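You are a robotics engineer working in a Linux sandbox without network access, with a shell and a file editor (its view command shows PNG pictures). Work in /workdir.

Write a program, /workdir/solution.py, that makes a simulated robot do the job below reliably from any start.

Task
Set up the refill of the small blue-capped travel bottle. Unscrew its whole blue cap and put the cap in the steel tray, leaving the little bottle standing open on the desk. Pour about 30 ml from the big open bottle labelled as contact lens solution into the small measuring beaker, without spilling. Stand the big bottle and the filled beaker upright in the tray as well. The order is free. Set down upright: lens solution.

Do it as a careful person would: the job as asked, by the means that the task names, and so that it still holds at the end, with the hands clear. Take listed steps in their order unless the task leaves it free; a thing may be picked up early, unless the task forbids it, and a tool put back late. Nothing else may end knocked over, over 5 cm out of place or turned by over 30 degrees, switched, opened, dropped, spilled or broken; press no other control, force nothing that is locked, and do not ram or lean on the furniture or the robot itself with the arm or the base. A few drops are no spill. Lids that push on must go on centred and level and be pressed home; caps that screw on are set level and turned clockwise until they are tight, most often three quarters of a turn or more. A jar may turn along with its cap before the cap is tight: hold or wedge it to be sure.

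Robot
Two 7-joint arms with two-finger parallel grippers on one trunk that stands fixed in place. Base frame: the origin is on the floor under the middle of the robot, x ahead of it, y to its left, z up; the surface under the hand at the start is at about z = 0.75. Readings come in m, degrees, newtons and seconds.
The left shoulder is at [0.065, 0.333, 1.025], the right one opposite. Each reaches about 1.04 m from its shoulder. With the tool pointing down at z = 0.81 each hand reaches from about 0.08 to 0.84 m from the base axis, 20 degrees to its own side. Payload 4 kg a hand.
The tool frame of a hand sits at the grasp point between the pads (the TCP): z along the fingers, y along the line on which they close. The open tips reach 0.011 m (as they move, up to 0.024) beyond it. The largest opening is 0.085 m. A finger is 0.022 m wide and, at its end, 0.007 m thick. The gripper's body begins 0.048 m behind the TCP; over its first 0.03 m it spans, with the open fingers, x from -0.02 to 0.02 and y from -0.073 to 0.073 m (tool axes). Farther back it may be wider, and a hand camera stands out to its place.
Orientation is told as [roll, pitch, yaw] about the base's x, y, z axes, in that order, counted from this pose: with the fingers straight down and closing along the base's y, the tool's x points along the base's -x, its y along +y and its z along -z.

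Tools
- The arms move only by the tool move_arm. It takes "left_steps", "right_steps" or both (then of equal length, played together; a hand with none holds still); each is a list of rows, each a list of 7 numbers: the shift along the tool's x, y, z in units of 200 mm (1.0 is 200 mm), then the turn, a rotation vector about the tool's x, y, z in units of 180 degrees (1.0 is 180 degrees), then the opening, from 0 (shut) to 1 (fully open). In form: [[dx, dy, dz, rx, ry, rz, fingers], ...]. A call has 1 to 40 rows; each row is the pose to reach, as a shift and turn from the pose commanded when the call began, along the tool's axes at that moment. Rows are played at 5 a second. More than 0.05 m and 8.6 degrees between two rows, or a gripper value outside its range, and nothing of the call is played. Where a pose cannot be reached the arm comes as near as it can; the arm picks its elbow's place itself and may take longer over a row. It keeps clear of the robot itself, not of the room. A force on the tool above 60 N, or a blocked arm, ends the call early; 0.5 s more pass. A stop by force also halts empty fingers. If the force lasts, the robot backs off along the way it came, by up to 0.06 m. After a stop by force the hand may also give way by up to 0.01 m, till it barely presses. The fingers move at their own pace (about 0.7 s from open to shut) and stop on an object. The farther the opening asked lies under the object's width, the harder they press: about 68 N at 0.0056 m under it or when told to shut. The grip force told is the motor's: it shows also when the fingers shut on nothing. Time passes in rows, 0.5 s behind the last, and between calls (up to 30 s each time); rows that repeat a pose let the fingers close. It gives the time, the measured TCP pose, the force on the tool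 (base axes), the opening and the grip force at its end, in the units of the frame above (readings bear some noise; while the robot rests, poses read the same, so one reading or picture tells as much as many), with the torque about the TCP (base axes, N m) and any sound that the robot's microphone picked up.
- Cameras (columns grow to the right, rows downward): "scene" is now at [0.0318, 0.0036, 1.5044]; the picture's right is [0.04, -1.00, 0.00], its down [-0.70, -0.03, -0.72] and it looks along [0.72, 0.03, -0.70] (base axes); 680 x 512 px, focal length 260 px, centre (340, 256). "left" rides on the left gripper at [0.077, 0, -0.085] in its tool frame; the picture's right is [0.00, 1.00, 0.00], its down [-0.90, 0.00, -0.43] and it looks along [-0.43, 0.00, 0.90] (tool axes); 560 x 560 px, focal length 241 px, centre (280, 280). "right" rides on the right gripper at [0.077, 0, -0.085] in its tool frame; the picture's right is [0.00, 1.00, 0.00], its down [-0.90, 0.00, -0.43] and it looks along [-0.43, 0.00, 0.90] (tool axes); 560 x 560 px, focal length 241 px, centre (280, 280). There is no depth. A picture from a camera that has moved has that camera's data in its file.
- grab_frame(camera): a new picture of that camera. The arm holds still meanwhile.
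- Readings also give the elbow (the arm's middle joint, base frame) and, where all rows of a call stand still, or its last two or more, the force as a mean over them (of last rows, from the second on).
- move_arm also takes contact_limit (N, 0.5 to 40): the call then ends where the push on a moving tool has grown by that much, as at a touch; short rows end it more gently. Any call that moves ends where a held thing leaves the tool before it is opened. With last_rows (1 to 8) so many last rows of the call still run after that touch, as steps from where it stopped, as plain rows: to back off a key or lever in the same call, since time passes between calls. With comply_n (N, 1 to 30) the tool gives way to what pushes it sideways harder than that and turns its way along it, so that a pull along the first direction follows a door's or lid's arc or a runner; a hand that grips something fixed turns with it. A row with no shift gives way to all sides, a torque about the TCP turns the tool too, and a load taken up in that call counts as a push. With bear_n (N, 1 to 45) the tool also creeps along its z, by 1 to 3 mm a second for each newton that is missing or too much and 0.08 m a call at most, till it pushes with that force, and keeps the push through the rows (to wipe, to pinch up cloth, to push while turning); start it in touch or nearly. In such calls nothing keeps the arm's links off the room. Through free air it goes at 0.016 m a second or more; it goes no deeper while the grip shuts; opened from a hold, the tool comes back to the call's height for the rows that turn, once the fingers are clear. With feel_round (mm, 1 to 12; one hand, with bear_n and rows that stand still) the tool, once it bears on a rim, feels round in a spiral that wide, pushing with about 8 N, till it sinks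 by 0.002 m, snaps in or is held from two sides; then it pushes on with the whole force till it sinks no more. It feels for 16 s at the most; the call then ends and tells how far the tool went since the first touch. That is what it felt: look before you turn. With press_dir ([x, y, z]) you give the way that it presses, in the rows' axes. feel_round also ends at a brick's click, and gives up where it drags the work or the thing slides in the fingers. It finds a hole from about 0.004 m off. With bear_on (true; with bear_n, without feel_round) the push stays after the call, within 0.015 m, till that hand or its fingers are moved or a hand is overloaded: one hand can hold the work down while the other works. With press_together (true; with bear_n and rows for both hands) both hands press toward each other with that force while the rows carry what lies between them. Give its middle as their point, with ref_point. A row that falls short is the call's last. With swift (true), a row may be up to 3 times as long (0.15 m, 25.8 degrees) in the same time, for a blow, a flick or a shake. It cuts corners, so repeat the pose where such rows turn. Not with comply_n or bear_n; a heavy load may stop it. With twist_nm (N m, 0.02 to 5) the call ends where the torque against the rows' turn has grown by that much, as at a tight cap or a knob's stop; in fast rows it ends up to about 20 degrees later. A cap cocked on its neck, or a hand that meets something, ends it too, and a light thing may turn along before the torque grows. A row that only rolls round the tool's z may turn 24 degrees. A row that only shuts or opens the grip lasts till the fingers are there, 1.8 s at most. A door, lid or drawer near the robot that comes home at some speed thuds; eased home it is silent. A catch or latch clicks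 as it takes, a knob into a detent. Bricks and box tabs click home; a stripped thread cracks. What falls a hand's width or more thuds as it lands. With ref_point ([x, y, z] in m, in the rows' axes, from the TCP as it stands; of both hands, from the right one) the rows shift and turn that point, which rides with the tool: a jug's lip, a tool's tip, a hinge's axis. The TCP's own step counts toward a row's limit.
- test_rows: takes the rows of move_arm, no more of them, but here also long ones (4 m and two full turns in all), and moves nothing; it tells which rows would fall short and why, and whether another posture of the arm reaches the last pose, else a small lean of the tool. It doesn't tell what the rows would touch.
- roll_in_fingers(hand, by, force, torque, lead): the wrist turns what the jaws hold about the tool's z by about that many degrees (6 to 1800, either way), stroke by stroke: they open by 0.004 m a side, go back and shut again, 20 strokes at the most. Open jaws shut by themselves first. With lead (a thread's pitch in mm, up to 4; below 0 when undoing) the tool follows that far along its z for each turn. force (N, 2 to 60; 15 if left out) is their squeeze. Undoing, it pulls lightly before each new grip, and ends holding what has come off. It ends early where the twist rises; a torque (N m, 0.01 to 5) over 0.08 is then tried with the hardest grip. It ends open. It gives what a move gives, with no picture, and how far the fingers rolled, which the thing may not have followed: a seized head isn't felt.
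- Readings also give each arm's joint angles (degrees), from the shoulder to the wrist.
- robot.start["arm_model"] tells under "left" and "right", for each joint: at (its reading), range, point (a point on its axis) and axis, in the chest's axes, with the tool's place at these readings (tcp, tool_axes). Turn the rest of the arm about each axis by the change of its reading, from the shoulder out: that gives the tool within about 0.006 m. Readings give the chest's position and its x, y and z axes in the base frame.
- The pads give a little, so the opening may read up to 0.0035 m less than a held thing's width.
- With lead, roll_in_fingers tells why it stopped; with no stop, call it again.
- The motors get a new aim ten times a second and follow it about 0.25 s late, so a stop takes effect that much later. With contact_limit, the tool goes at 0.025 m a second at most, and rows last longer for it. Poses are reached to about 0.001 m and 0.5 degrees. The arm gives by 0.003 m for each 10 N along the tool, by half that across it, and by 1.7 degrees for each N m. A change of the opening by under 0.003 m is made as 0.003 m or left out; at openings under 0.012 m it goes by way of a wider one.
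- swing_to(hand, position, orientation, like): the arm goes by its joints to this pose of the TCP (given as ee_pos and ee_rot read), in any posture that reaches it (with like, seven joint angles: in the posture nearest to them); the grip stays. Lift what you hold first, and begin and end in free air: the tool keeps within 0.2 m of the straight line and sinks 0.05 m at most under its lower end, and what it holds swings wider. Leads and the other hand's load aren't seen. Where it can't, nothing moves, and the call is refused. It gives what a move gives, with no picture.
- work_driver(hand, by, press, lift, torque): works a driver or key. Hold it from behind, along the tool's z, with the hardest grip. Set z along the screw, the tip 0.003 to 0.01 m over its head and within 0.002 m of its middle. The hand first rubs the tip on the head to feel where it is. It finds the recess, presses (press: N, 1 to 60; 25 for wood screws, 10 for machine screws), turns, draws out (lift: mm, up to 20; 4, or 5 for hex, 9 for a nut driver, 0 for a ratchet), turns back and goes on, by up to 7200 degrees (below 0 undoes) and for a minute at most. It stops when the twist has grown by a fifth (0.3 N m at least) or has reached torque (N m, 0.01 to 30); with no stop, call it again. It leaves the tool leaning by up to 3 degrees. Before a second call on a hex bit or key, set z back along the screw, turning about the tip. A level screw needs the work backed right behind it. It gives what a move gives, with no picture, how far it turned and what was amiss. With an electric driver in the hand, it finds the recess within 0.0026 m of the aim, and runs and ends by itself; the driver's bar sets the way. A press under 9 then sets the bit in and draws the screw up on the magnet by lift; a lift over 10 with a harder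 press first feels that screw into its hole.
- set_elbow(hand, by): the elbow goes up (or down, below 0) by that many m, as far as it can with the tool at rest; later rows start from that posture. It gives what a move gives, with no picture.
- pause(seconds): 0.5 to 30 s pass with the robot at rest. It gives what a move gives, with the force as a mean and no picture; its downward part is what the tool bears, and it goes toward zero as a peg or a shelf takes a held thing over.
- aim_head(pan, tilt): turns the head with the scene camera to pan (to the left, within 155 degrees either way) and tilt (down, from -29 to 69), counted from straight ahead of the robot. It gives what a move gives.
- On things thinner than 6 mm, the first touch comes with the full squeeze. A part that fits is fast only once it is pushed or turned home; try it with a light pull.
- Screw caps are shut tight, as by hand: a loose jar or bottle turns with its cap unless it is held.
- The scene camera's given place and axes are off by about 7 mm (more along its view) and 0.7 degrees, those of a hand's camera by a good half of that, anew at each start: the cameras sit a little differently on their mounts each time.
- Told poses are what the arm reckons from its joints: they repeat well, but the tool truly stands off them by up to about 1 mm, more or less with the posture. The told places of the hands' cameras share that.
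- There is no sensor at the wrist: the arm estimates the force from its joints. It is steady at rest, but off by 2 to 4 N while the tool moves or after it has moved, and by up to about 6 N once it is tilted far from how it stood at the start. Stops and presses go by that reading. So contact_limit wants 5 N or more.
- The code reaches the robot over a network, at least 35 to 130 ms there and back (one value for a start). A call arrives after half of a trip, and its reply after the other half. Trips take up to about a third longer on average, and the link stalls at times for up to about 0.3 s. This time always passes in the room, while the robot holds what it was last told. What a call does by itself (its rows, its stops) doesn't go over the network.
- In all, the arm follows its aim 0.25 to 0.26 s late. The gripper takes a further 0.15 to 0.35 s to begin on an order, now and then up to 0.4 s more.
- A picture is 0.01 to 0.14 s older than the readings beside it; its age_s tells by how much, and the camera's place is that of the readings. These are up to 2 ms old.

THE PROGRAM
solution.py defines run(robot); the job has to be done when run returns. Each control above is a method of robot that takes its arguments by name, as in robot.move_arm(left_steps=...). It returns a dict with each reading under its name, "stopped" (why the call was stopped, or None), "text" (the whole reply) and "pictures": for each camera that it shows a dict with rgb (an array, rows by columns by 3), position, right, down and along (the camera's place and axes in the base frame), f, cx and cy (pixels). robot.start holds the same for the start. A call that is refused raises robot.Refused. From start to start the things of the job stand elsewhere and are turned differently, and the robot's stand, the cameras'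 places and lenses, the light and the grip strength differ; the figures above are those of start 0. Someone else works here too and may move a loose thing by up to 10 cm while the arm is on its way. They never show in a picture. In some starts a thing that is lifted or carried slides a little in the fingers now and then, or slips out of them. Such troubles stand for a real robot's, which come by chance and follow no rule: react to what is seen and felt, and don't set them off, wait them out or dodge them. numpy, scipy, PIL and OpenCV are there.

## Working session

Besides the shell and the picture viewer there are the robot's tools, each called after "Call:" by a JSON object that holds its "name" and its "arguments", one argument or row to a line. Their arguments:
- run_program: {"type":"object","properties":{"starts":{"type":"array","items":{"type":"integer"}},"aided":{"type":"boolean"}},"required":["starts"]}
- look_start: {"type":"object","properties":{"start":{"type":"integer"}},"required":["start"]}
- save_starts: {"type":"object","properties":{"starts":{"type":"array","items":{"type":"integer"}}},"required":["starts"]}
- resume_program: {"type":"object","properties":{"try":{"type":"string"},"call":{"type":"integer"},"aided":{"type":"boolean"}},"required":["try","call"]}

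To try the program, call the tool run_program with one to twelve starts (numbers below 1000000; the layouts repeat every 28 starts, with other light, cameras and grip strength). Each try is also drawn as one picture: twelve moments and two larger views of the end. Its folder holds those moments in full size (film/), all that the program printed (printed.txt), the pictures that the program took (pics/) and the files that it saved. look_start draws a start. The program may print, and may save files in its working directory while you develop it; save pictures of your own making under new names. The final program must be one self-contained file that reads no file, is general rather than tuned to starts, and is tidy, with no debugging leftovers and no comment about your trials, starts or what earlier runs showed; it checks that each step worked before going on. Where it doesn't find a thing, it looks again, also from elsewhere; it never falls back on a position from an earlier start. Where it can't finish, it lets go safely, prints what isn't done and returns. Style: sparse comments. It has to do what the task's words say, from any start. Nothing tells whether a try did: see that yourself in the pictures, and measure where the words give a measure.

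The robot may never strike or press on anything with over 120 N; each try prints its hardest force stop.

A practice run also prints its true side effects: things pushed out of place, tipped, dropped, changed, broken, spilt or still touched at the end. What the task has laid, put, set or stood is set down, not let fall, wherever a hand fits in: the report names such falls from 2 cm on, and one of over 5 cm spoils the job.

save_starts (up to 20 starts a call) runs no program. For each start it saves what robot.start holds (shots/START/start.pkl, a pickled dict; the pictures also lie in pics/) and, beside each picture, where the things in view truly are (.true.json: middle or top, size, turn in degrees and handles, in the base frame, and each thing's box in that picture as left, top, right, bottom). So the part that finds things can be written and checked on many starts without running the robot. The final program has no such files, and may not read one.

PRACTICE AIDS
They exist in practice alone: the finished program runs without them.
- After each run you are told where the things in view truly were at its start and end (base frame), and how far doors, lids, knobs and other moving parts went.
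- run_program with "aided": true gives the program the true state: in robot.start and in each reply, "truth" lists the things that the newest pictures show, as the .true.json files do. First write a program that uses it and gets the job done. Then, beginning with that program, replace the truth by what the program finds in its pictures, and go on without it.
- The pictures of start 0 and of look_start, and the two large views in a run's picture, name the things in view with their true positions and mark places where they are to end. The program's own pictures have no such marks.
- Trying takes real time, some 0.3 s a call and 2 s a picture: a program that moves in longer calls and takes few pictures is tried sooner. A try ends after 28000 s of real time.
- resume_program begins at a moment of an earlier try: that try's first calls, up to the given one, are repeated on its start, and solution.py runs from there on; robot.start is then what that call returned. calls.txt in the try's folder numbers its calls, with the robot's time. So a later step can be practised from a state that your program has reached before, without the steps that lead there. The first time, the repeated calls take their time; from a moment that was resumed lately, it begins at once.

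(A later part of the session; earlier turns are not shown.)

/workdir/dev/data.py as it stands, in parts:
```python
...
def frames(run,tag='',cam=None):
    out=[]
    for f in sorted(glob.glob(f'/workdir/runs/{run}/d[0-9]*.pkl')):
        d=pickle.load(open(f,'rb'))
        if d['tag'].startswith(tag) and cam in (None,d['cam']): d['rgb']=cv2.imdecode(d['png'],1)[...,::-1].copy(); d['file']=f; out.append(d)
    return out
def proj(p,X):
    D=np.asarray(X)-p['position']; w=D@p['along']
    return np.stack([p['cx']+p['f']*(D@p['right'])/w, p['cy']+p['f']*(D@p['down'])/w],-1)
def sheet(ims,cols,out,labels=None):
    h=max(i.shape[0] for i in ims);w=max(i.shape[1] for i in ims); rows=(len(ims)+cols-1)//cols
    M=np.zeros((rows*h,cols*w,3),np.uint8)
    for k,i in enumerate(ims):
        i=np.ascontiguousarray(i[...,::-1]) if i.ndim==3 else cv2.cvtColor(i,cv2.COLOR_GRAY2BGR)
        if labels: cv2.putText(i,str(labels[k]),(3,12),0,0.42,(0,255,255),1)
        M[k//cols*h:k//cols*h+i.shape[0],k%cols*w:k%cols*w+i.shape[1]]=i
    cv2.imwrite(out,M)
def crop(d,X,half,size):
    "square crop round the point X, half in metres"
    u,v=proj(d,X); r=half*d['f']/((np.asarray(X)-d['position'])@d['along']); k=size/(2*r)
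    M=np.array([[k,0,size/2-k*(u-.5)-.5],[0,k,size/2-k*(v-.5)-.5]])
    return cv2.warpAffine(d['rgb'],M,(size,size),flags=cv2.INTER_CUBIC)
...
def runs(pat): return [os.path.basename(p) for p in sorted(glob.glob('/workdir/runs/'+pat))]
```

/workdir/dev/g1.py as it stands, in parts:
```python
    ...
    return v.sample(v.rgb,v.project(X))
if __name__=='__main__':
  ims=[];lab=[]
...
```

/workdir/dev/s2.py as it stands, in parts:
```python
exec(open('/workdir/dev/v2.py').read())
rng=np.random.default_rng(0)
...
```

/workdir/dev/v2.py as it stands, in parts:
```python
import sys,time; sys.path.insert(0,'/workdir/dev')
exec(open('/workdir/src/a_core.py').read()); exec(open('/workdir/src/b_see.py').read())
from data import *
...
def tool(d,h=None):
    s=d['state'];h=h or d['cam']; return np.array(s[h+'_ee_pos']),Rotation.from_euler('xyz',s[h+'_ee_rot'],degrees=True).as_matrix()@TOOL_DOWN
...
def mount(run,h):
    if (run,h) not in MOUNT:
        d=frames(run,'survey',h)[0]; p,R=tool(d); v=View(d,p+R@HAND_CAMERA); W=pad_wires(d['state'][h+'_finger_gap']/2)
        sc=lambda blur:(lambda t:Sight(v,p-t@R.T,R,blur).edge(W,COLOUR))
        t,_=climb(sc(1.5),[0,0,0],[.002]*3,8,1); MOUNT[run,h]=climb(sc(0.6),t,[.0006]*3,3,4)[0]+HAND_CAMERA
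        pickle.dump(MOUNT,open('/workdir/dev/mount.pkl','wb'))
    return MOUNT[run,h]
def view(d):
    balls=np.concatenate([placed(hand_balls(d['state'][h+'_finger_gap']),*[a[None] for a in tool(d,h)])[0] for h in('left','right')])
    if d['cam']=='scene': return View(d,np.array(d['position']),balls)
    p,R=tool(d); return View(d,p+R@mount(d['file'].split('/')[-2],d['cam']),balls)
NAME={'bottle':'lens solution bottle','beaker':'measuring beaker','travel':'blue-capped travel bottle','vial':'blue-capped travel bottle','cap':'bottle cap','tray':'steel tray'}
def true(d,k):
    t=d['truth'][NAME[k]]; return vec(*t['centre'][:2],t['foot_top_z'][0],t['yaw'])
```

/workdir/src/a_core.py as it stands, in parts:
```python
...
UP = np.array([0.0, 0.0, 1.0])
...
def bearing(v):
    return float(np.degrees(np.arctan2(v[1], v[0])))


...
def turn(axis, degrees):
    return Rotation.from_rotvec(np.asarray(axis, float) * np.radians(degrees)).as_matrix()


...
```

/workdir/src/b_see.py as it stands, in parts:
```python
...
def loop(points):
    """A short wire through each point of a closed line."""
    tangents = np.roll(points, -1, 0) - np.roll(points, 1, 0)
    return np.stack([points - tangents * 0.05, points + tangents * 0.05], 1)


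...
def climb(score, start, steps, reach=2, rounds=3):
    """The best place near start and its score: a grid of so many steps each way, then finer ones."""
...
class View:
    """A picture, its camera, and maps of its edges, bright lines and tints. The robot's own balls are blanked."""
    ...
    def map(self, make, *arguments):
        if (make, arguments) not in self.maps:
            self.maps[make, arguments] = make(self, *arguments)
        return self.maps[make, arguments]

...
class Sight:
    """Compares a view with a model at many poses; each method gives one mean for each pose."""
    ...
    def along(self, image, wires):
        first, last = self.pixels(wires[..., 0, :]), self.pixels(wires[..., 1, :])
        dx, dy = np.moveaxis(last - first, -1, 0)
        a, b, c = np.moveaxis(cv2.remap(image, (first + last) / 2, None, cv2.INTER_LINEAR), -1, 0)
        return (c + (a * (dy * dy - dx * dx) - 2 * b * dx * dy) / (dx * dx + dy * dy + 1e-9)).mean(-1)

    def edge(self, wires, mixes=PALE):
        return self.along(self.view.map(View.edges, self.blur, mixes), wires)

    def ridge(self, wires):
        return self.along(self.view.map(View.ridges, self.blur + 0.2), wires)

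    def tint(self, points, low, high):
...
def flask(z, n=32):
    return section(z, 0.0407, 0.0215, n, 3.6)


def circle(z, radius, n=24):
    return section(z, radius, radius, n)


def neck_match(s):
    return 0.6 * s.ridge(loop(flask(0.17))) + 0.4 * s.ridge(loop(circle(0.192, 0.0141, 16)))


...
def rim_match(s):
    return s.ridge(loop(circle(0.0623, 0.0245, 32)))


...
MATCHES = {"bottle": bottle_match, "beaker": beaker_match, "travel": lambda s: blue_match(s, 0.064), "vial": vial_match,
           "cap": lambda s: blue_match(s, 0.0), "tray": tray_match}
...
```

View /workdir/v/a.png

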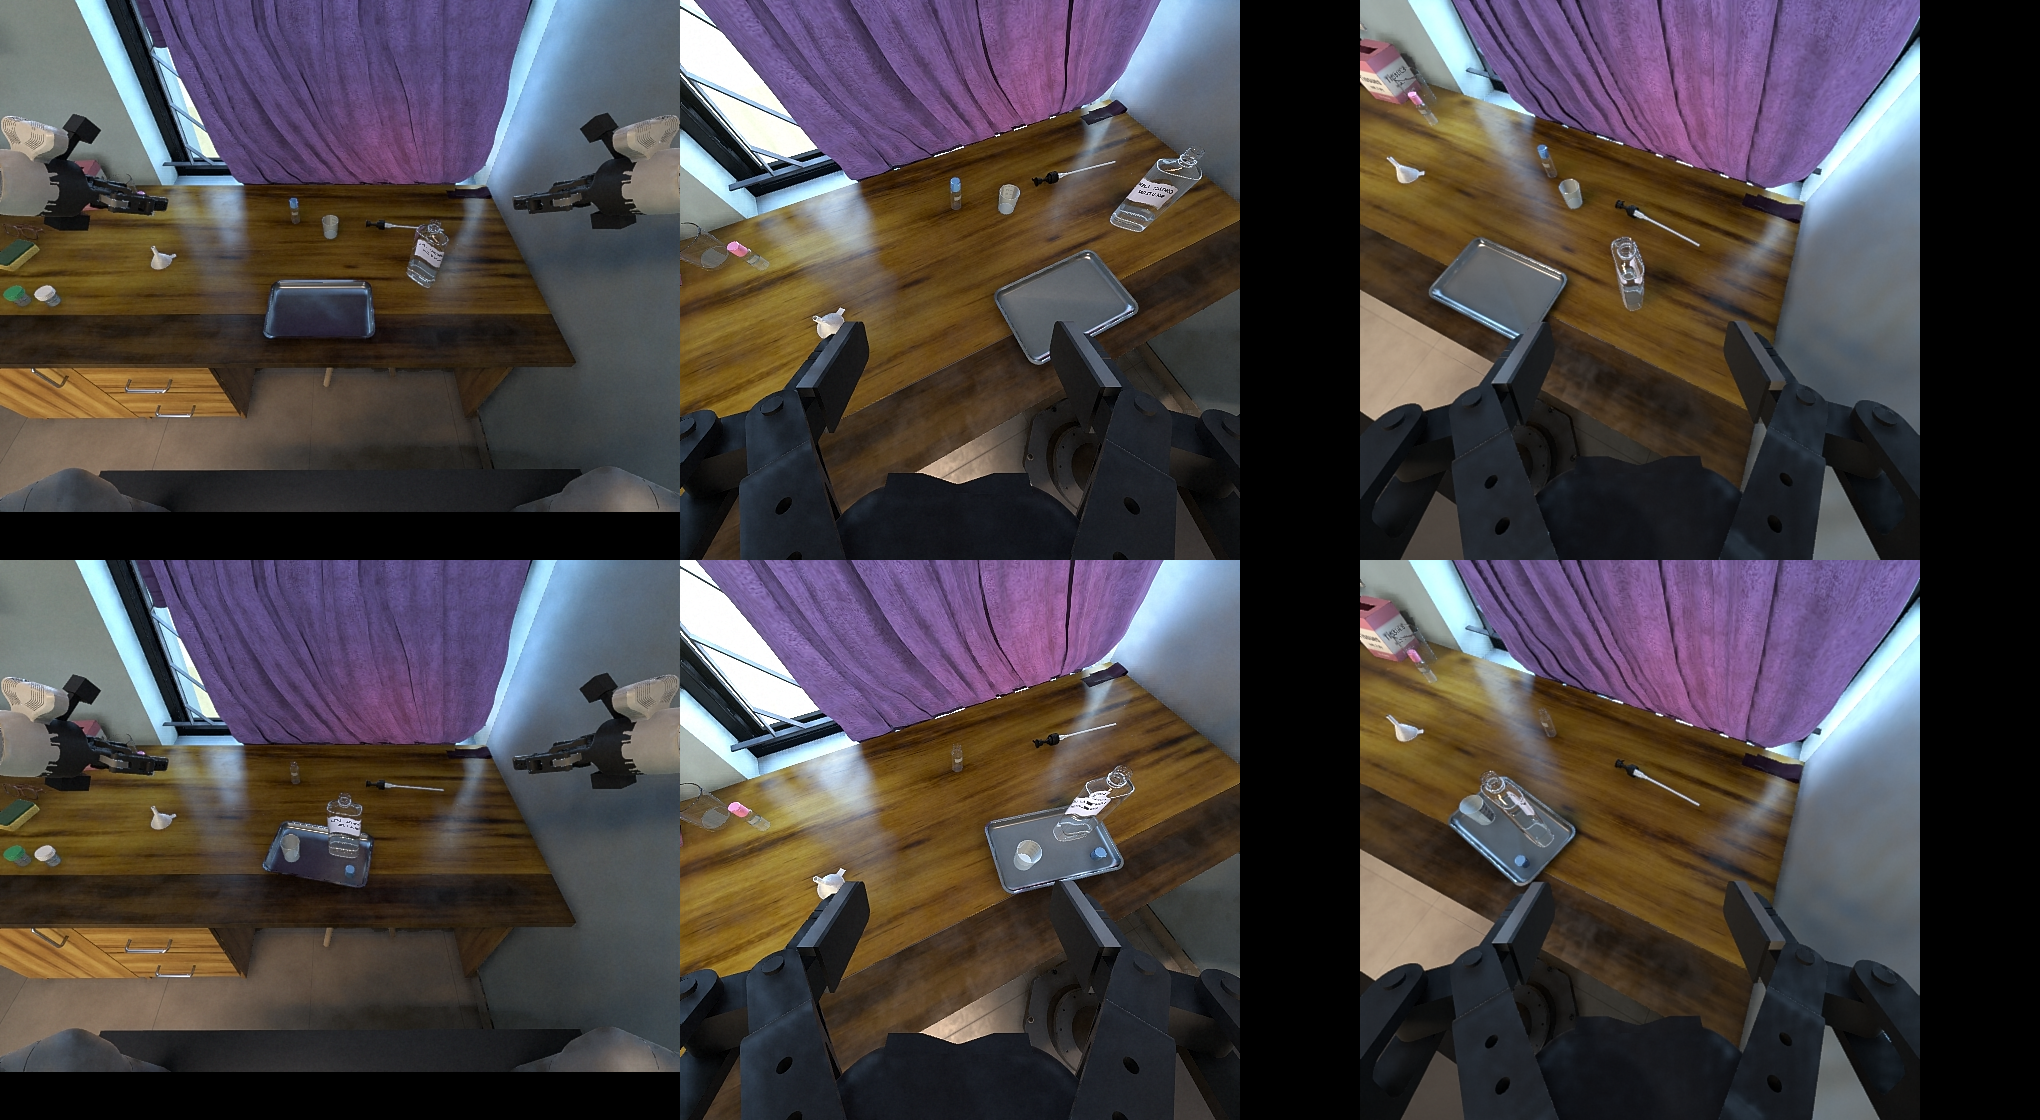

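```bash
cd /workdir; grep -h "held" runs/011_*/log.txt | awk '{print $2,$3}' | sort | uniq -c; for r in runs/01[01]_*; do echo $r; grep -h "held" $r/log.txt | awk '{k=$2; s=$0; sub(/^ *held /,"",s); print s}' | grep -E "bottle|beaker|travel (gripped|station|back)" | tr -s ' ' | cut -c1-60 | paste -sd'|' | cut -c1-900; done 2>/dev/null | head -30
python3 - <<'E'
import sys; sys.path.insert(0,'dev')
from data import *
a=[d for d in frames('011_start3','held') if d['file'][-7:-4] in('007','022','031','039','040','041')]
b=[d for d in frames('011_start7','held bottle')][:6]
sheet([cv2.resize(d['rgb'],None,fx=.6,fy=.6,interpolation=cv2.INTER_AREA) for d in a+b],6,'v/a.png',[d['tag'] for d in a+b])
E
```

```text
      8 beaker carried
      8 beaker gripped
      8 beaker lifted
      1 beaker trouble
      8 bottle back
     10 bottle carried
     19 bottle gripped
     19 bottle lifted
      8 bottle tilted
      1 bottle trouble
      8 cap carried
      1 the right
      8 travel back
      8 travel gripped
      8 travel lifted
      8 travel loose
      8 travel off
      8 travel round
      8 travel station
runs/010_start11
bottle gripped [-56.2 0.5 87.6] tilt 0 z 0.75 0.0244|bottle lifted [-56.7 0.2 87.5] tilt 0 z 0.788 0.0244|bottle carried [-56.6 0.3 87.4] tilt 1 z 0.788 0.0244|beaker gripped [-11.4 -0.2 14.5] tilt 1 z 0.75 0.0481|beaker lifted [-11.5 -0.2 13.9] tilt 1 z 0.831 0.0481|beaker carried [-11.4 -0. 13.3] tilt 1 z 0.829 0.0481|travel gripped [6.7 0.1 7. ] tilt 0 z 0.75 0.0281|travel station [8. 0.7 6.6] tilt 0 z 0.795 0.0281|travel back [6.2 0.2 6. ] tilt 0 z 0.792 0.0281|travel gripped [ 6.2 -0.1 6.6] tilt 0 z 0.75 0.0281|travel station [6.5 0.8 6.7] tilt 0 z 0.796 0.0281|travel back [6.6 0.7 6.7] tilt 3 z 0.791 0.0281|travel gripped [ 7.2 -0. 6. ] tilt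 0 z 0.751 0.0281|travel station [7.9 0.1 5.7] tilt 0 z 0.797 0.0281|travel back [8.2 0.8 6.1] tilt 0 z 0.793 0.0281
runs/010_start14
bottle gripped [-75.4 0.1 68. ] tilt 0 z 0.75 0.0248|bottle lifted [-75.7 0. 68.1] tilt 0 z 0.827 0.0248|bottle carried [-75. 0.5 67.9] tilt 0 z 0.828 0.0248|beaker gripped [-8.5 -0.1 16. ] tilt 0 z 0.75 0.0489|beaker lifted [-8.4 0.2 16. ] tilt 0 z 0.792 0.0489|beaker carried [-8.5 -0. 16.1] tilt 0 z 0.791 0.0489|travel gripped [ 5.9 -0.1 6.5] tilt 0 z 0.75 0.0281|travel station [6.2 0.2 6.6] tilt 1 z 0.842 0.0281|travel back [6.6 0.6 6.1] tilt 5 z 0.791 0.0275|travel gripped [ 5.8 -0.2 6. ] tilt 0 z 0.75 0.0273|travel station [5.8 0.6 2.3] tilt 2 z 0.842 0.0273|travel back [6.4 0.1 2.7] tilt 4 z 0.791 0.0273|travel gripped [6.1 0. 6.4] tilt 0 z 0.75 0.0273|travel station [ 6.5 -0.1 6. ] tilt 0 z 0.843 0.0273|travel back [5.9 0.5 6.8] tilt 5 z 0.79 0.0273|travel gripped [ 6.1 -0. 6.1] tilt 0 z 0.75 0.0273|travel station [ 6.5 -0. 5.7] tilt 1 z 0.842 0.0273|travel back [6.1 0.4 5.6] tilt
runs/010_start2
bottle gripped [-26.5 0.6 101. ] tilt 0 z 0.75 0.0244|bottle lifted [-26.4 1.1 100.5] tilt 0 z 0.787 0.0244|bottle carried [-27.9 0.5 101.4] tilt 0 z 0.787 0.0244|beaker gripped [-9. 0.5 15.9] tilt 0 z 0.75 0.0476|beaker lifted [-8.9 0. 16.7] tilt 0 z 0.792 0.0476|beaker carried [-9.2 0.7 15.6] tilt 0 z 0.792 0.0476|travel gripped [5.2 0.4 6.5] tilt 0 z 0.75 0.028|travel station [5. 0. 6.4] tilt 0 z 0.794 0.028|travel back [5.7 0.8 6.1] tilt 0 z 0.79 0.028|travel gripped [5.8 0.7 6.3] tilt 0 z 0.75 0.028|travel station [6.9 0.5 6.2] tilt 0 z 0.794 0.028|travel back [7. 1.2 6.5] tilt 1 z 0.791 0.028|travel gripped [6.5 0.6 6. ] tilt 0 z 0.75 0.028|travel station [7.2 0.4 6.3] tilt 0 z 0.794 0.028|travel back [7.5 0.5 5.7] tilt 1 z 0.793 0.028
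runs/010_start3
bottle gripped [ -1.9 -0. 102.6] tilt 0 z 0.75 0.0244|bottle gripped [ -0.9 -0.1 102.7] tilt 0 z 0.75 0.0244|bottle lifted [ -0.8 -0.1 102.5] tilt 1 z 0.789 0.0244|bottle carried [ -1.4 0.1 109.9] tilt 0 z 0.783 0.0244|beaker gripped [-8. 1.1 16.7] tilt 0 z 0.75 0.0488|beaker lifted [-7.5 0.5 16.1] tilt 0 z 0.791 0.0488|beaker carried [-7.9 0.7 16.2] tilt 1 z 0.792 0.0488|travel gripped [6.4 0.2 6.7] tilt 0 z 0.75 0.0281|travel station [7.2 0.5 7.4] tilt 20 z 0.789 0.0281|travel back [6.1 0.1 6.6] tilt 1 z 0.791 0.0281
runs/011_start1
travel gripped [ 6.4 -0.6 6.5] tilt 0 z 0.75 0.0281|travel station [6.9 0.2 6.1] tilt 0 z 0.76 0.0281|travel back [6.9 0. 6.2] tilt 0 z 0.792 0.0277|bottle gripped [-26.4 1.2 99.9] tilt 1 z 0.75 0.0244|bottle lifted [-26.2 1.7 98.8] tilt 1 z 0.789 0.0244|bottle carried [-25.6 0.9 99.3] tilt 1 z 0.789 0.0244|beaker gripped [-8.3 0. 16.4] tilt 1 z 0.75 0.0475|beaker lifted [-8.4 -0.6 16.6] tilt 1 z 0.792 0.0475|beaker carried [-8. 0. 16.5] tilt 1 z 0.791 0.0475|bottle gripped [-34.9 -0.1 17.3] tilt 0 z 0.754 0.0429|bottle lifted [-34. 0.3 17.5] tilt 0 z 0.794 0.0429|bottle tilted [-34.5 0.1 16.8] tilt 78 z 0.793 0.0429|bottle back [-34.1 0.2 17.2] tilt 1 z 0.794 0.0429
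runs/011_start10
travel gripped [7.3 0.5 5.4] tilt 0 z 0.751 0.028|travel station [ 8.2 -0. 5.8] tilt 0 z 0.762 0.028|travel back [7.8 0.2 4.9] tilt 0 z 0.794 0.028|beaker gripped [-5.2 -0.3 17.8] tilt 0 z 0.75 0.048|beaker lifted [-4.8 -0.5 18. ] tilt 1 z 0.791 0.048|beaker carried [-5.1 -0.2 18.3] tilt 0 z 0.79 0.048|bottle gripped [-76. -1.2 67.4] tilt 0 z 0.75 0.0248|bottle lifted [-75.2 -0.7 67.3] tilt 1 z 0.858 0.0248|bottle carried [-75.5 -0.6 67.5] tilt 1 z 0.858 0.0248|bottle gripped [-34.6 -0.1 17.2] tilt 0 z 0.754 0.0428|bottle lifted [-33.7 -0. 17.9] tilt 0 z 0.794 0.0428|bottle tilted [-33.8 -0. 17.9] tilt 78 z 0.794 0.0428|bottle back [-34.7 0.2 17.9] tilt 0 z 0.794 0.0428
runs/011_start17
travel gripped [ 6.2 -0.4 6.1] tilt 0 z 0.75 0.0275|travel station [6.1 0.2 5.8] tilt 0 z 0.76 0.0275|travel back [ 5.9 -0.8 5.6] tilt 0 z 0.791 0.0272|bottle gripped [-76. -1.1 68.1] tilt 0 z 0.75 0.0245|bottle lifted [-76.1 -0.6 67.9] tilt 0 z 0.79 0.0245|bottle carried [-75.4 -0.9 67.5] tilt 1 z 0.79 0.0245|beaker gripped [-8.5 0.1 16.6] tilt 0 z 0.75 0.0476|beaker lifted [-7.6 -0.2 16.9] tilt 0 z 0.791 0.0476|beaker carried [-6.4 -0.5 14.4] tilt 3 z 0.793 0.0476|bottle gripped [-34.5 -0.1 16.8] tilt 0 z 0.754 0.0428|bottle lifted [-34.2 0.7 16.4] tilt 0 z 0.794 0.0428|bottle tilted [-33.2 -0.1 16.4] tilt 78 z 0.801 0.0428|bottle back [-37.4 0.3 16.5] tilt 1 z 0.792 0.0428
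runs/011_start22
travel gripped [ 6.9 -3.6 5.9] tilt 0 z 0.75 0.0279|travel station [ 7.5 -1.2 5.2] tilt 0 z 0.762 0.0279|travel back [ 6.8 -2.5 5.6] tilt 0 z 0.792 0.0275|bottle gripped [-56.2 -0.3 88.2] tilt 0 z 0.75 0.0248|bottle lifted [-56.1 -0.6 87.8] tilt 0 z 0.824 0.0248|bottle carried [-55.8 -0.3 88.3] tilt 1 z 0.825 0.0248|beaker gripped [-4.1 -1.7 18.3] tilt 0 z 0.75 0.0493|beaker lifted [-3.8 -0.9 18.5] tilt 1 z 0.792 0.0493|beaker carried [-3.4 -0.9 18.1] tilt 1 z 0.791 0.0493|bottle gripped [-34.8 -0.6 16.6] tilt 0 z 0.754 0.0428|bottle lifted [-35.2 -0.5 16.9] tilt 0 z 0.794 0.0428|bottle tilted [-34.7 1.3 17.3] tilt 77 z 0.793 0.0428|bottle back [-35. -1. 17.] tilt 0 z 0.794 0.0428
runs/011_start3
travel gripped [ 6.8 -0.1 6.4] tilt 0 z 0.751 0.0281|travel station [6.6 0.5 6.1] tilt 1 z 0.761 0.0276|travel back [6.6 0.5 3.8] tilt 1 z 0.792 0.0271|bottle gripped [ -0.8 0.4 102.4] tilt 0 z 0.75 0.0244|bottle lifted [ -0.2 -0.3 102.5] tilt 0 z 0.789 0.0244|bottle carried [ -0.8 -0.4 102.7] tilt 0 z 0.79 0.0244|beaker gripped [-8.9 0.9 16. ] tilt 0 z 0.75 0.0492|beaker lifted [-8.7 0.7 16.1] tilt 1 z 0.79 0.0492|beaker carried [-8.9 0.3 16.3] tilt 1 z 0.792 0.0492|bottle gripped [-34.5 0.4 17.4] tilt 0 z 0.754 0.0428|bottle lifted [-69.3 0.3 31.3] tilt 0 z 0.757 0.0428|bottle tilted [-66.8 0.5 37.5] tilt 75 z 0.776 0.0428|bottle back [-66.7 1.3 37.4] tilt 6 z 0.755 0.0428|bottle gripped [ -1. -0.5 102.5] tilt 0 z 0.754 0.0244|bottle lifted [ -1.2 -0.2 102. ] tilt 0 z 0.83 0.0244|bottle carried [ -1. -0.8 102.4] tilt 1 z 0.83 0.0244
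runs/011_start4
bottle gripped [-25.6 -0.1 99.5] tilt 0 z 0.75 0.0249|bottle lifted [-26. -0.3 99.3] tilt 0 z 0.79 0.0249|bottle carried [-25.8 0.2 99.5] tilt 0 z 0.789 0.0249|beaker gripped [-8.7 -0.4 15.2] tilt 0 z 0.75 0.0476|beaker lifted [-8.2 -0.5 15.7] tilt 1 z 0.792 0.0476|beaker carried [-8.2 -0.2 15. ] tilt 1 z 0.792 0.0476|travel gripped [6.6 0.4 6.9] tilt 0 z 0.75 0.0275|travel station [6.9 0.2 7.3] tilt 35 z 0.831 0.0275|travel back [7.2 0.6 6.8] tilt 0 z 0.793 0.0275|bottle gripped [-35.1 0.3 16.7] tilt 0 z 0.754 0.0429|bottle lifted [-35.1 -0.1 17.2] tilt 0 z 0.794 0.0429|bottle tilted [-34.7 0.5 17.2] tilt 78 z 0.793 0.0429|bottle back [-34.9 0.9 17.2] tilt 1 z 0.792 0.0429
runs/011_start5
travel gripped [6.6 0.4 5.8] tilt 0 z 0.75 0.0276|travel station [6.7 1.2 5.2] tilt 0 z 0.795 0.0276|travel back [7.2 0.5 5.7] tilt 0 z 0.792 0.0276|bottle gripped [-54.8 1.1 86.5] tilt 0 z 0.75 0.0248|bottle lifted [-54.8 1.3 86.2] tilt 1 z 0.789 0.0248|bottle carried [-56.2 1.2 86.6] tilt 1 z 0.788 0.0248|beaker trouble [-64. 24.7 296.1] tilt 0 z 0.75 0.0764|beaker gripped [-8.5 1.2 15.8] tilt 0 z 0.75 0.048|beaker lifted [-8.5 0.8 15.1] tilt 0 z 0.831 0.048|beaker carried [-9.3 -0.9 16.6] tilt 1 z 0.83 0.048|bottle gripped [-33.6 0.9 17.3] tilt 0 z 0.755 0.0428|bottle lifted [-34.2 0.3 17.1] tilt 1 z 0.795 0.0428|bottle tilted [-32.3 -0.1 17.2] tilt 78 z 0.796 0.0428|bottle back [-32.9 0.2 17.2] tilt 1 z 0.794 0.0428
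runs/011_start7
travel gripped [5.6 0.7 4. ] tilt 0 z 0.75 0.0281|travel station [ 6.6 -0. 4.5] tilt 1 z 0.762 0.0281|travel back [5. 0.5 2.2] tilt 0 z 0.791 0.0275|bottle gripped [-27.8 -1.4 100.7] tilt 0 z 0.75 0.0249|bottle lifted [-27.7 -1.4 99.9] tilt 1 z 0.787 0.0249|bottle trouble [ 4.1 29.8 148.3] tilt 0 z 0.75 0.0|bottle gripped [-27.3 -1.2 100.9] tilt 0 z 0.75 0.0249|bottle lifted [-33.6 -1.4 119.9] tilt 0 z 0.768 0.0249|bottle carried [-33.9 -1. 119.4] tilt 0 z 0.767 0.0249|bottle gripped [ -1.4 0.5 102.6] tilt 0 z 0.75 0.0249|bottle lifted [ -1.7 1.2 102.4] tilt 1 z 0.788 0.0249|bottle carried [ -2.3 0.7 102.7] tilt 1 z 0.789 0.0249|beaker gripped [-4.5 -0.6 17.6] tilt 0 z 0.75 0.0476|beaker lifted [-4.2 -1.5 17. ] tilt 1 z 0.792 0.0476|beaker carried [-5.2 -1.1 16.5] tilt 1 z 0.792 0.0476|bottle gripped [-37.3 -0.5 11.5] tilt 0 z 0.754 0.0429|bottle lifted [-36.8 -0.5 11.7] tilt 0 z 0.794 0
```

View /workdir/v/a.png

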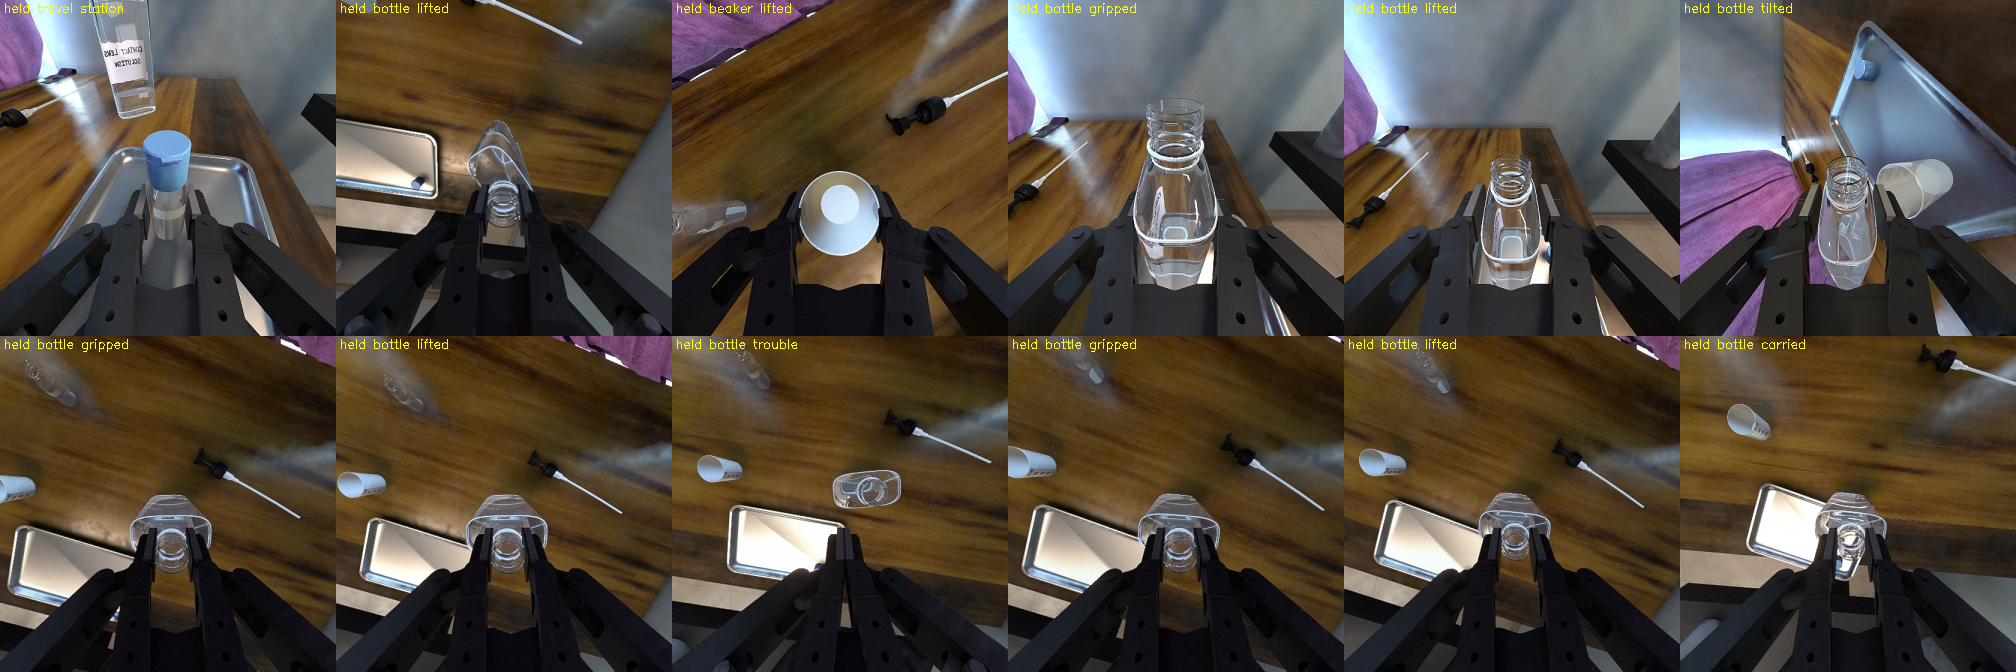

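```bash
cd /workdir; cat > dev/h1.py <<'E'
exec(open('/workdir/dev/v2.py').read())
def bare(d):
    p,R=tool(d); return View(d,p+R@mount(d['file'].split('/')[-2],d['cam']))
def mouth_match(s): return 0.4*s.ridge(loop(flask(0.17)))+0.3*s.ridge(loop(circle(0.192,0.0141,16)))+0.3*s.ridge(loop(circle(0.2115,0.0118,16)))
HELD={'bottle':mouth_match,'beaker':lambda s:0.7*rim_match(s)+0.3*s.edge(loop(circle(0.001, 0.0203, 16))),'travel':MATCHES['travel']}
MID={'bottle':.106,'beaker':.031,'travel':.04}
def fit(v,kind,pose,foot,axes):
    p,R=pose
    def place(X):
        spin=Rotation.from_rotvec(np.radians(X[:,2:3])*[0,1,0]).as_matrix()
        return p+(spin@foot+X[:,:1]*axes[:,2]+X[:,1:2]*np.cross([0,1,0],axes[:,2])+X[:,3:]*[0,1,0])@R.T,R@spin@axes
    sc=lambda blur:(lambda X:HELD[kind](Sight(v,*place(X),blur))-np.abs(X[:,2])*.004-np.abs(X[:,1])*5)
    x,_=climb(sc(1.6),[-.016,0,0,0],[.002,.002,3,0],[12,3,5,0],1)
    x,s=climb(sc(.8),x,[.001,.001,1,.0007],2,2)
    f,A=place(x[None]); return x,s,f[0],A[0]
if __name__=='__main__':
  for kind in sys.argv[1].split(','):
    for r in runs('01[01]_*'):
        out=[]
        for d in frames(r,'held '+kind):
            st=d['tag'].split()[2]
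            if d['cam']=='scene' or st in('trouble','round','loose','off') or (kind=='travel' and st=='back'): continue
            p,R=tool(d)
            if st=='gripped':
                f,yaw=d['things'][kind]; foot=(f-p)@R; foot[1]=0; axes=R.T@turn(UP,yaw)
                if kind=='bottle' and d['state'][d['cam']+'_finger_gap']>.035: axes=R.T@turn(UP,bearing(R[:,2]))
                c0=(np.array(d['truth'][NAME[kind]]['centre'])-p)@R
            x,s,f,A=fit(bare(d),kind,(p,R),foot,axes)
            tr=((np.array(d['truth'][NAME[kind]]['centre'])-p)@R-c0)@axes[:,2]
            out.append('%s %.0f:%.0f,%.0f,%.0f,%.0f %.2f'%(st[0],tr*1000,x[0]*1000,x[1]*1000,x[2],x[3]*1000,s))
        print(r[4:],' | '.join(out))
E
time python3 dev/h1.py bottle,beaker,travel
```

```text
start11 g 0:-8,-2,-8,-0 0.39 | l -0:-3,-2,-5,1 0.41 | c -0:-8,-2,-8,-0 0.47
start14 g 0:-2,2,3,0 0.46 | l -0:-1,2,3,1 0.49 | c 0:-3,2,2,-0 0.28
start2 g 0:-2,1,-0,1 0.50 | l 1:-2,1,-0,1 0.49 | c -1:-5,0,-5,0 0.32
start3 g 0:-2,2,0,-1 0.45 | g 0:-2,3,4,-1 0.43 | l 0:-0,1,0,-1 0.50 | c -7:-7,1,0,-0 0.49
start1 g 0:-1,0,0,0 0.66 | l 1:-1,0,0,0 0.67 | c 1:-2,1,0,0 0.55 | g 0:2,0,-1,0 0.53 | l 1:2,2,-4,0 0.50 | t 1:-1,1,-4,-1 0.30 | b 1:2,1,-2,0 0.49
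start10 g 0:2,0,-0,-0 0.52 | l 1:2,0,0,-0 0.55 | c 0:-16,4,0,-1 0.27 | g 0:2,0,-2,0 0.47 | l 1:2,0,-2,0 0.45 | t 1:2,-2,2,0 0.47 | b -0:2,0,-2,0 0.45
start17 g 0:0,0,0,-0 0.47 | l 0:0,0,0,-0 0.48 | c 1:-0,2,3,-0 0.41 | g 0:2,2,-2,0 0.47 | l 0:2,2,-2,0 0.45 | t 1:0,2,-2,1 0.31 | b -3:0,2,0,-0 0.43
start22 g 0:-14,2,6,-0 0.38 | l 0:-14,2,6,-0 0.38 | c 0:-30,4,12,0 0.27 | g 0:3,-0,-2,0 0.52 | l -0:3,-0,-2,0 0.51 | t -0:-3,-6,-2,-0 0.32 | b -0:2,-3,2,0 0.51
start3 g 0:-0,1,0,0 0.50 | l -0:-2,3,4,0 0.44 | c -0:2,2,2,0 0.47 | g 0:2,2,-2,-0 0.58 | l -37:-36,-4,-2,-0 0.64 | t -36:-38,-5,1,-1 0.36 | b -36:-37,-7,4,-0 0.57 | g 0:-0,3,3,-1 0.49 | l 0:0,1,-0,-1 0.53 | c 0:-2,2,0,-1 0.50
start4 g 0:-2,1,1,0 0.62 | l 0:-2,1,2,0 0.61 | c -0:-0,0,-1,0 0.59 | g 0:2,-2,2,0 0.46 | l -0:1,-4,8,0 0.32 | t 0:2,-1,2,0 0.57 | b 0:0,-6,9,0 0.26
start5 g 0:-26,4,8,1 0.36 | l 0:-26,4,8,1 0.33 | c -1:-24,4,8,1 0.30 | g 0:2,-2,0,0 0.47 | l -1:4,-1,1,0 0.43 | t 1:2,-2,3,0 0.47 | b 1:2,-2,0,0 0.44
start7 g 0:-2,2,1,1 0.50 | l 1:-2,2,1,1 0.54 | g 0:-2,2,2,1 0.50 | l -20:-20,2,0,-0 0.57 | c -20:-25,3,-2,0 0.43 | g 0:-2,2,-0,1 0.48 | l 0:-0,2,-0,1 0.54 | c -0:-0,2,-1,0 0.58 | g 0:1,-4,2,-1 0.40 | l 0:1,-4,2,-1 0.39 | t -3:-30,-3,5,0 0.26 | b -3:-23,-5,-7,-0 0.24
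start11 g 0:0,0,-0,-0 1.21 | l 0:0,0,-0,-1 1.14 | c 1:0,0,-0,-0 1.23
start14 g 0:0,0,-2,0 1.14 | l 0:0,0,-0,0 1.13 | c -0:0,0,4,0 0.87
start2 g 0:0,0,0,0 1.21 | l -1:0,0,0,0 1.24 | c 0:0,0,0,0 1.21
start3 g 0:1,0,-8,-0 0.89 | l 1:1,0,-8,-0 0.92 | c 1:1,-0,2,0 0.94
start1 g 0:0,0,0,-0 1.23 | l -0:-0,0,0,-0 1.24 | c 0:-0,0,0,-0 1.15
start10 g 0:0,0,0,0 1.12 | l -0:0,0,0,0 1.14 | c -0:0,0,0,0 1.07
start17 g 0:0,0,-4,0 0.90 | l 0:0,0,-4,0 0.92 | c 3:4,-0,2,0 1.08
start22 g 0:1,-1,0,-0 1.07 | l -0:1,-1,0,-0 1.02 | c 0:1,-1,0,0 0.93
start3 g 0:0,0,-4,-0 0.93 | l 0:0,0,-4,-0 0.91 | c -0:0,-0,-2,-0 0.90
start4 g 0:0,0,0,-1 1.17 | l -0:0,0,0,-1 1.16 | c 1:0,0,0,-1 1.12
start5 g 0:-1,0,1,0 1.11 | l 0:-1,0,1,0 1.03 | c -1:-1,0,2,0 0.87
start7 g 0:1,0,0,0 1.05 | l 1:2,0,1,0 1.03 | c 1:0,1,-1,0 0.89
start11 g 0:-1,-0,-0,-0 1.12 | l 0:-1,-1,0,-0 1.12 | s 1:-2,-2,0,-0 0.93 | g 0:0,-0,-0,-1 1.08 | l 1:0,-0,-0,-1 1.08 | s 0:0,-1,-1,-1 0.87 | g 0:3,0,-1,-0 1.13 | l 0:3,-1,1,-0 1.14 | s 1:3,0,-1,-0 0.92
start14 g 0:-1,-0,-0,0 1.08 | l 1:-2,-2,0,0 1.05 | s 0:-2,-2,0,1 1.06 | g 0:1,-0,0,0 1.06 | l 1:0,-2,1,0 1.01 | s 1:2,1,0,0 0.95 | g 0:3,-1,1,0 1.06 | l 1:3,-1,1,0 1.04 | s 1:3,-1,0,0 1.04 | g 0:2,-4,0,-2 0.81 | l 1:2,-2,-1,-2 0.77 | s 1:2,-2,0,-2 0.69 | g 0:1,-2,-0,-2 0.79 | l 1:0,-2,-1,-2 0.77 | s 0:1,-0,-0,-2 0.69 | g 0:7,4,10,-1 0.72 | l 0:0,-2,-2,-2 0.78 | s 1:-0,-2,-0,-2 0.68 | g 0:7,5,12,-1 0.74 | l 1:-2,-2,-4,-2 0.74 | s 0:-2,-4,-0,-2 0.69
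start2 g 0:-1,-1,0,1 1.11 | l 0:-2,-2,0,1 1.06 | s -0:-1,-1,1,0 0.86 | g 0:0,-2,4,0 1.06 | l 0:0,0,-2,0 1.00 | s 1:0,0,-2,0 0.81 | g 0:2,0,-0,1 1.11 | l 1:2,0,-0,1 1.07 | s 1:2,-0,-0,0 0.88
start3 g 0:-1,-2,2,0 1.13 | l 0:-1,-2,2,0 1.11 | s 1:-1,-1,-0,0 0.98
start1 g 0:-1,0,-0,-0 1.14 | l 1:-1,-1,1,-0 1.11 | s 1:-2,-1,-0,0 1.09
start10 g 0:0,-0,0,1 1.10 | l -0:0,-0,0,1 1.08 | s 1:-0,-0,-0,1 0.83
start17 g 0:-1,-2,4,-0 1.09 | l 0:-1,-2,4,-0 1.04 | s 0:-1,0,-0,-0 1.09
start22 g 0:0,-3,4,0 1.08 | l -0:0,-2,2,0 1.09 | s 1:-0,-2,1,1 0.97
start3 g 0:0,-2,3,0 1.14 | l -1:0,-1,1,0 1.10 | s -0:0,0,0,0 1.13
start4 g 0:-1,-1,2,0 1.13 | l 0:-1,-1,2,0 1.14 | s 0:-2,-1,2,0 1.00
start5 g 0:-2,0,-2,-1 1.10 | l 0:-2,0,-2,-0 1.09 | s 0:-2,0,-2,-0 1.07
start7 g 0:0,0,2,-0 1.15 | l 0:0,0,2,-0 1.12 | s 1:-0,-0,2,0 1.07
real	0m36.878s
user	0m32.146s
sys	0m4.548s
```

```bash
cd /workdir; cat > dev/h2.py <<'E'
exec(open('/workdir/dev/h1.py').read().split("if __name__")[0])
L=[('011_start22','held bottle gripped',0),('011_start5','held bottle gripped',0),('011_start10','held bottle gripped',0),('011_start4','held bottle gripped',0),('011_start4','held bottle gripped',1),('011_start7','held bottle gripped',3)]
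ims=[];im2=[]
for r,t,k in L:
    d=frames(r,t)[k]; v=bare(d); T=true(d,'bottle'); d['position']=v.position
    c=T[:3]+UP*.185; u,w=proj(d,c); half=.055; rr=half*d['f']/((c-d['position'])@d['along']); k=330/(2*rr)
    im=crop(d,c,half,330); ims.append(im.copy())
    for ring in (flask(.17,64),circle(.192,.0141),circle(.2115,.0118),circle(.185,.0128)):
        for q in proj(d,T[:3]+ring@turn(UP,T[3]).T): cv2.circle(im,(int((q[0]-u)*k+165),int((q[1]-w)*k+165)),1,(255,0,0),-1)
    im2.append(im)
sheet(ims+im2,6,'v/a.png')
E
python3 dev/h2.py
```

```text
(no output)
```

View /workdir/v/a.png

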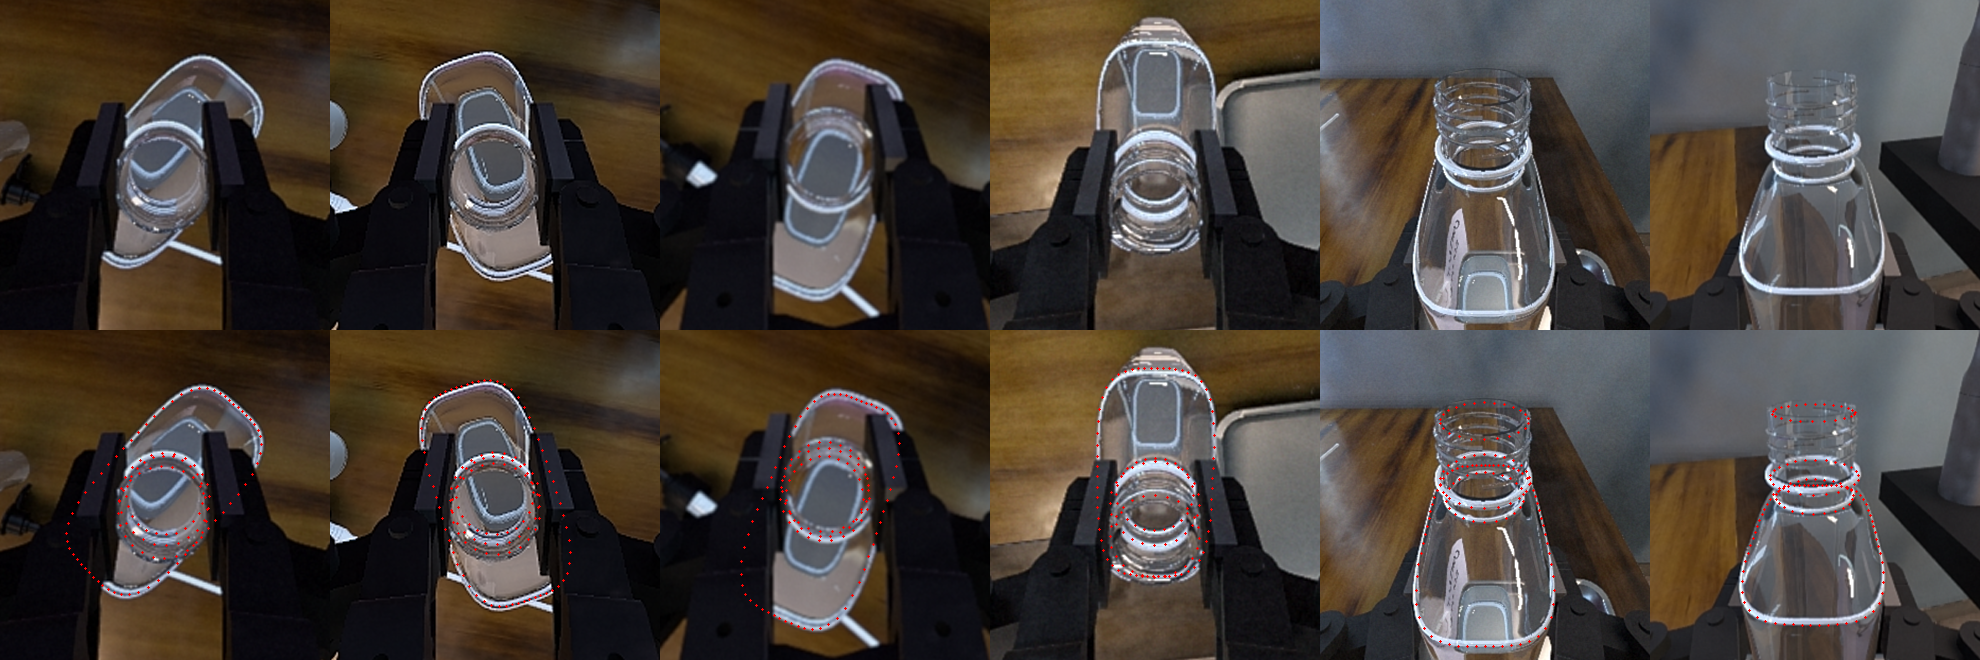

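```bash
cd /workdir; python3 - <<'E'
import re
s=open('src/b_see.py').read()
s=s.replace('''    def ridge(self, wires):
        return self.along(self.view.map(View.ridges, self.blur + 0.2), wires)
''','''    def ridge(self, wires, thickness=0.0):
        width = thickness * self.view.f / np.linalg.norm(self.eye[len(self.eye) // 2] - wires.mean((0, 1)))
        return self.along(self.view.map(View.ridges, round(2 * max(self.blur + 0.2, 0.45 * width)) / 2), wires)
''')
s=s.replace('''    return 0.6 * s.ridge(loop(flask(0.17))) + 0.4 * s.ridge(loop(circle(0.192, 0.0141, 16)))''','''    rings = ((0.5, flask(0.17), 0.0018), (0.3, circle(0.192, 0.0141), 0.0022), (0.2, circle(0.185, 0.0128), 0.0018))
    return sum(weight * s.ridge(loop(ring), thickness) for weight, ring, thickness in rings)''')
open('src/b_see.py','w').write(s)
s=open('dev/h1.py').read()
s=s.replace("HELD={'bottle':mouth_match","HELD={'bottle':neck_match")
open('dev/h1.py','w').write(s)
E
time python3 dev/h1.py bottle; python3 dev/s2.py bottle
```

```text
start11 g 0:-3,-0,-2,1 0.64 | l -0:-3,-0,-2,1 0.63 | c -0:0,0,-1,-0 0.53
start14 g 0:2,-4,-6,0 0.62 | l -0:1,-4,-6,0 0.61 | c 0:1,1,1,0 0.42
start2 g 0:-2,0,-0,1 0.71 | l 1:-2,0,-0,1 0.69 | c -1:-6,2,-2,0 0.55
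start3 g 0:-2,2,0,-1 0.77 | g 0:-0,2,2,-1 0.77 | l 0:-2,2,2,-1 0.76 | c -7:-8,1,0,-1 0.78
start1 g 0:-2,0,-0,0 1.00 | l 1:-2,0,-0,0 0.97 | c 1:-2,1,0,0 0.75 | g 0:2,0,-1,0 1.04 | l 1:2,-0,0,0 1.03 | t 1:1,0,-2,-0 0.68 | b 1:2,-0,0,0 1.05
start10 g 0:-2,2,2,0 0.44 | l 1:-2,2,2,0 0.46 | c 0:-21,0,-6,0 0.33 | g 0:2,-0,0,0 1.02 | l 1:2,-0,0,0 1.01 | t 1:1,-0,-0,0 0.78 | b -0:2,-0,-0,0 1.00
start17 g 0:-2,1,2,0 0.46 | l 0:-2,1,2,0 0.45 | c 1:-2,1,0,-1 0.41 | g 0:2,2,-2,0 1.03 | l 0:2,2,-2,0 1.01 | t 1:1,2,-2,-0 0.63 | b -3:-2,2,0,-0 0.98
start22 g 0:-2,0,1,-1 0.72 | l 0:-2,0,1,-1 0.73 | c 0:-30,5,12,0 0.36 | g 0:3,-2,0,0 1.03 | l -0:3,-2,0,0 1.01 | t -0:2,0,-3,1 0.70 | b -0:3,-1,-0,0 1.03
start3 g 0:-1,2,0,0 0.80 | l -0:-0,1,0,0 0.78 | c -0:-0,2,0,0 0.69 | g 0:2,1,-2,-0 1.17 | l -37:-36,-5,-1,-0 1.01 | t -36:-38,-6,2,-1 0.55 | b -36:-37,-8,4,-0 1.01 | g 0:0,2,2,-1 0.83 | l 0:0,2,1,-1 0.87 | c 0:-2,3,2,-1 0.84
start4 g 0:-2,1,1,0 0.92 | l 0:-2,1,1,0 0.95 | c -0:-2,2,2,0 0.72 | g 0:2,-0,0,0 1.06 | l -0:2,0,-2,0 1.03 | t 0:1,0,-2,0 0.70 | b 0:2,0,-2,0 1.00
start5 g 0:-5,0,-0,1 0.80 | l 0:-4,0,-0,1 0.80 | c -1:-4,0,-0,0 0.59 | g 0:2,-1,0,0 0.88 | l -1:2,-1,0,0 0.84 | t 1:3,-2,3,0 0.71 | b 1:2,-1,0,0 0.88
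start7 g 0:-4,2,2,0 0.90 | l 1:-4,2,2,0 0.91 | g 0:-4,2,1,-0 0.91 | l -20:-24,4,1,0 0.72 | c -20:-24,4,-0,0 0.54 | g 0:-2,3,1,1 0.56 | l 0:-2,4,2,1 0.61 | c -0:-1,3,0,0 0.73 | g 0:1,-4,2,-1 0.80 | l 0:1,-4,2,-1 0.78 | t -3:-2,2,2,-1 0.78 | b -3:-2,0,4,-1 0.93
bottle 70 err [1.04 3.68 9.8 ] score [0.29 0.56 0.84] false [0.22 0.34 0.48] yaw 20.019513583143066
    9.8 0.29 0.15 011_start5/d024.pkl 0.38
    1.5 0.38 0.13 011_start22/d024.pkl 0.37
    0.9 0.41 0.28 011_start1/d019.pkl 0.43
    9.8 0.29 0.15 011_start5/d024.pkl 0.38
    6.2 0.70 0.20 011_start22/d037.pkl 0.33
real	0m15.047s
user	0m11.862s
sys	0m1.726s
```

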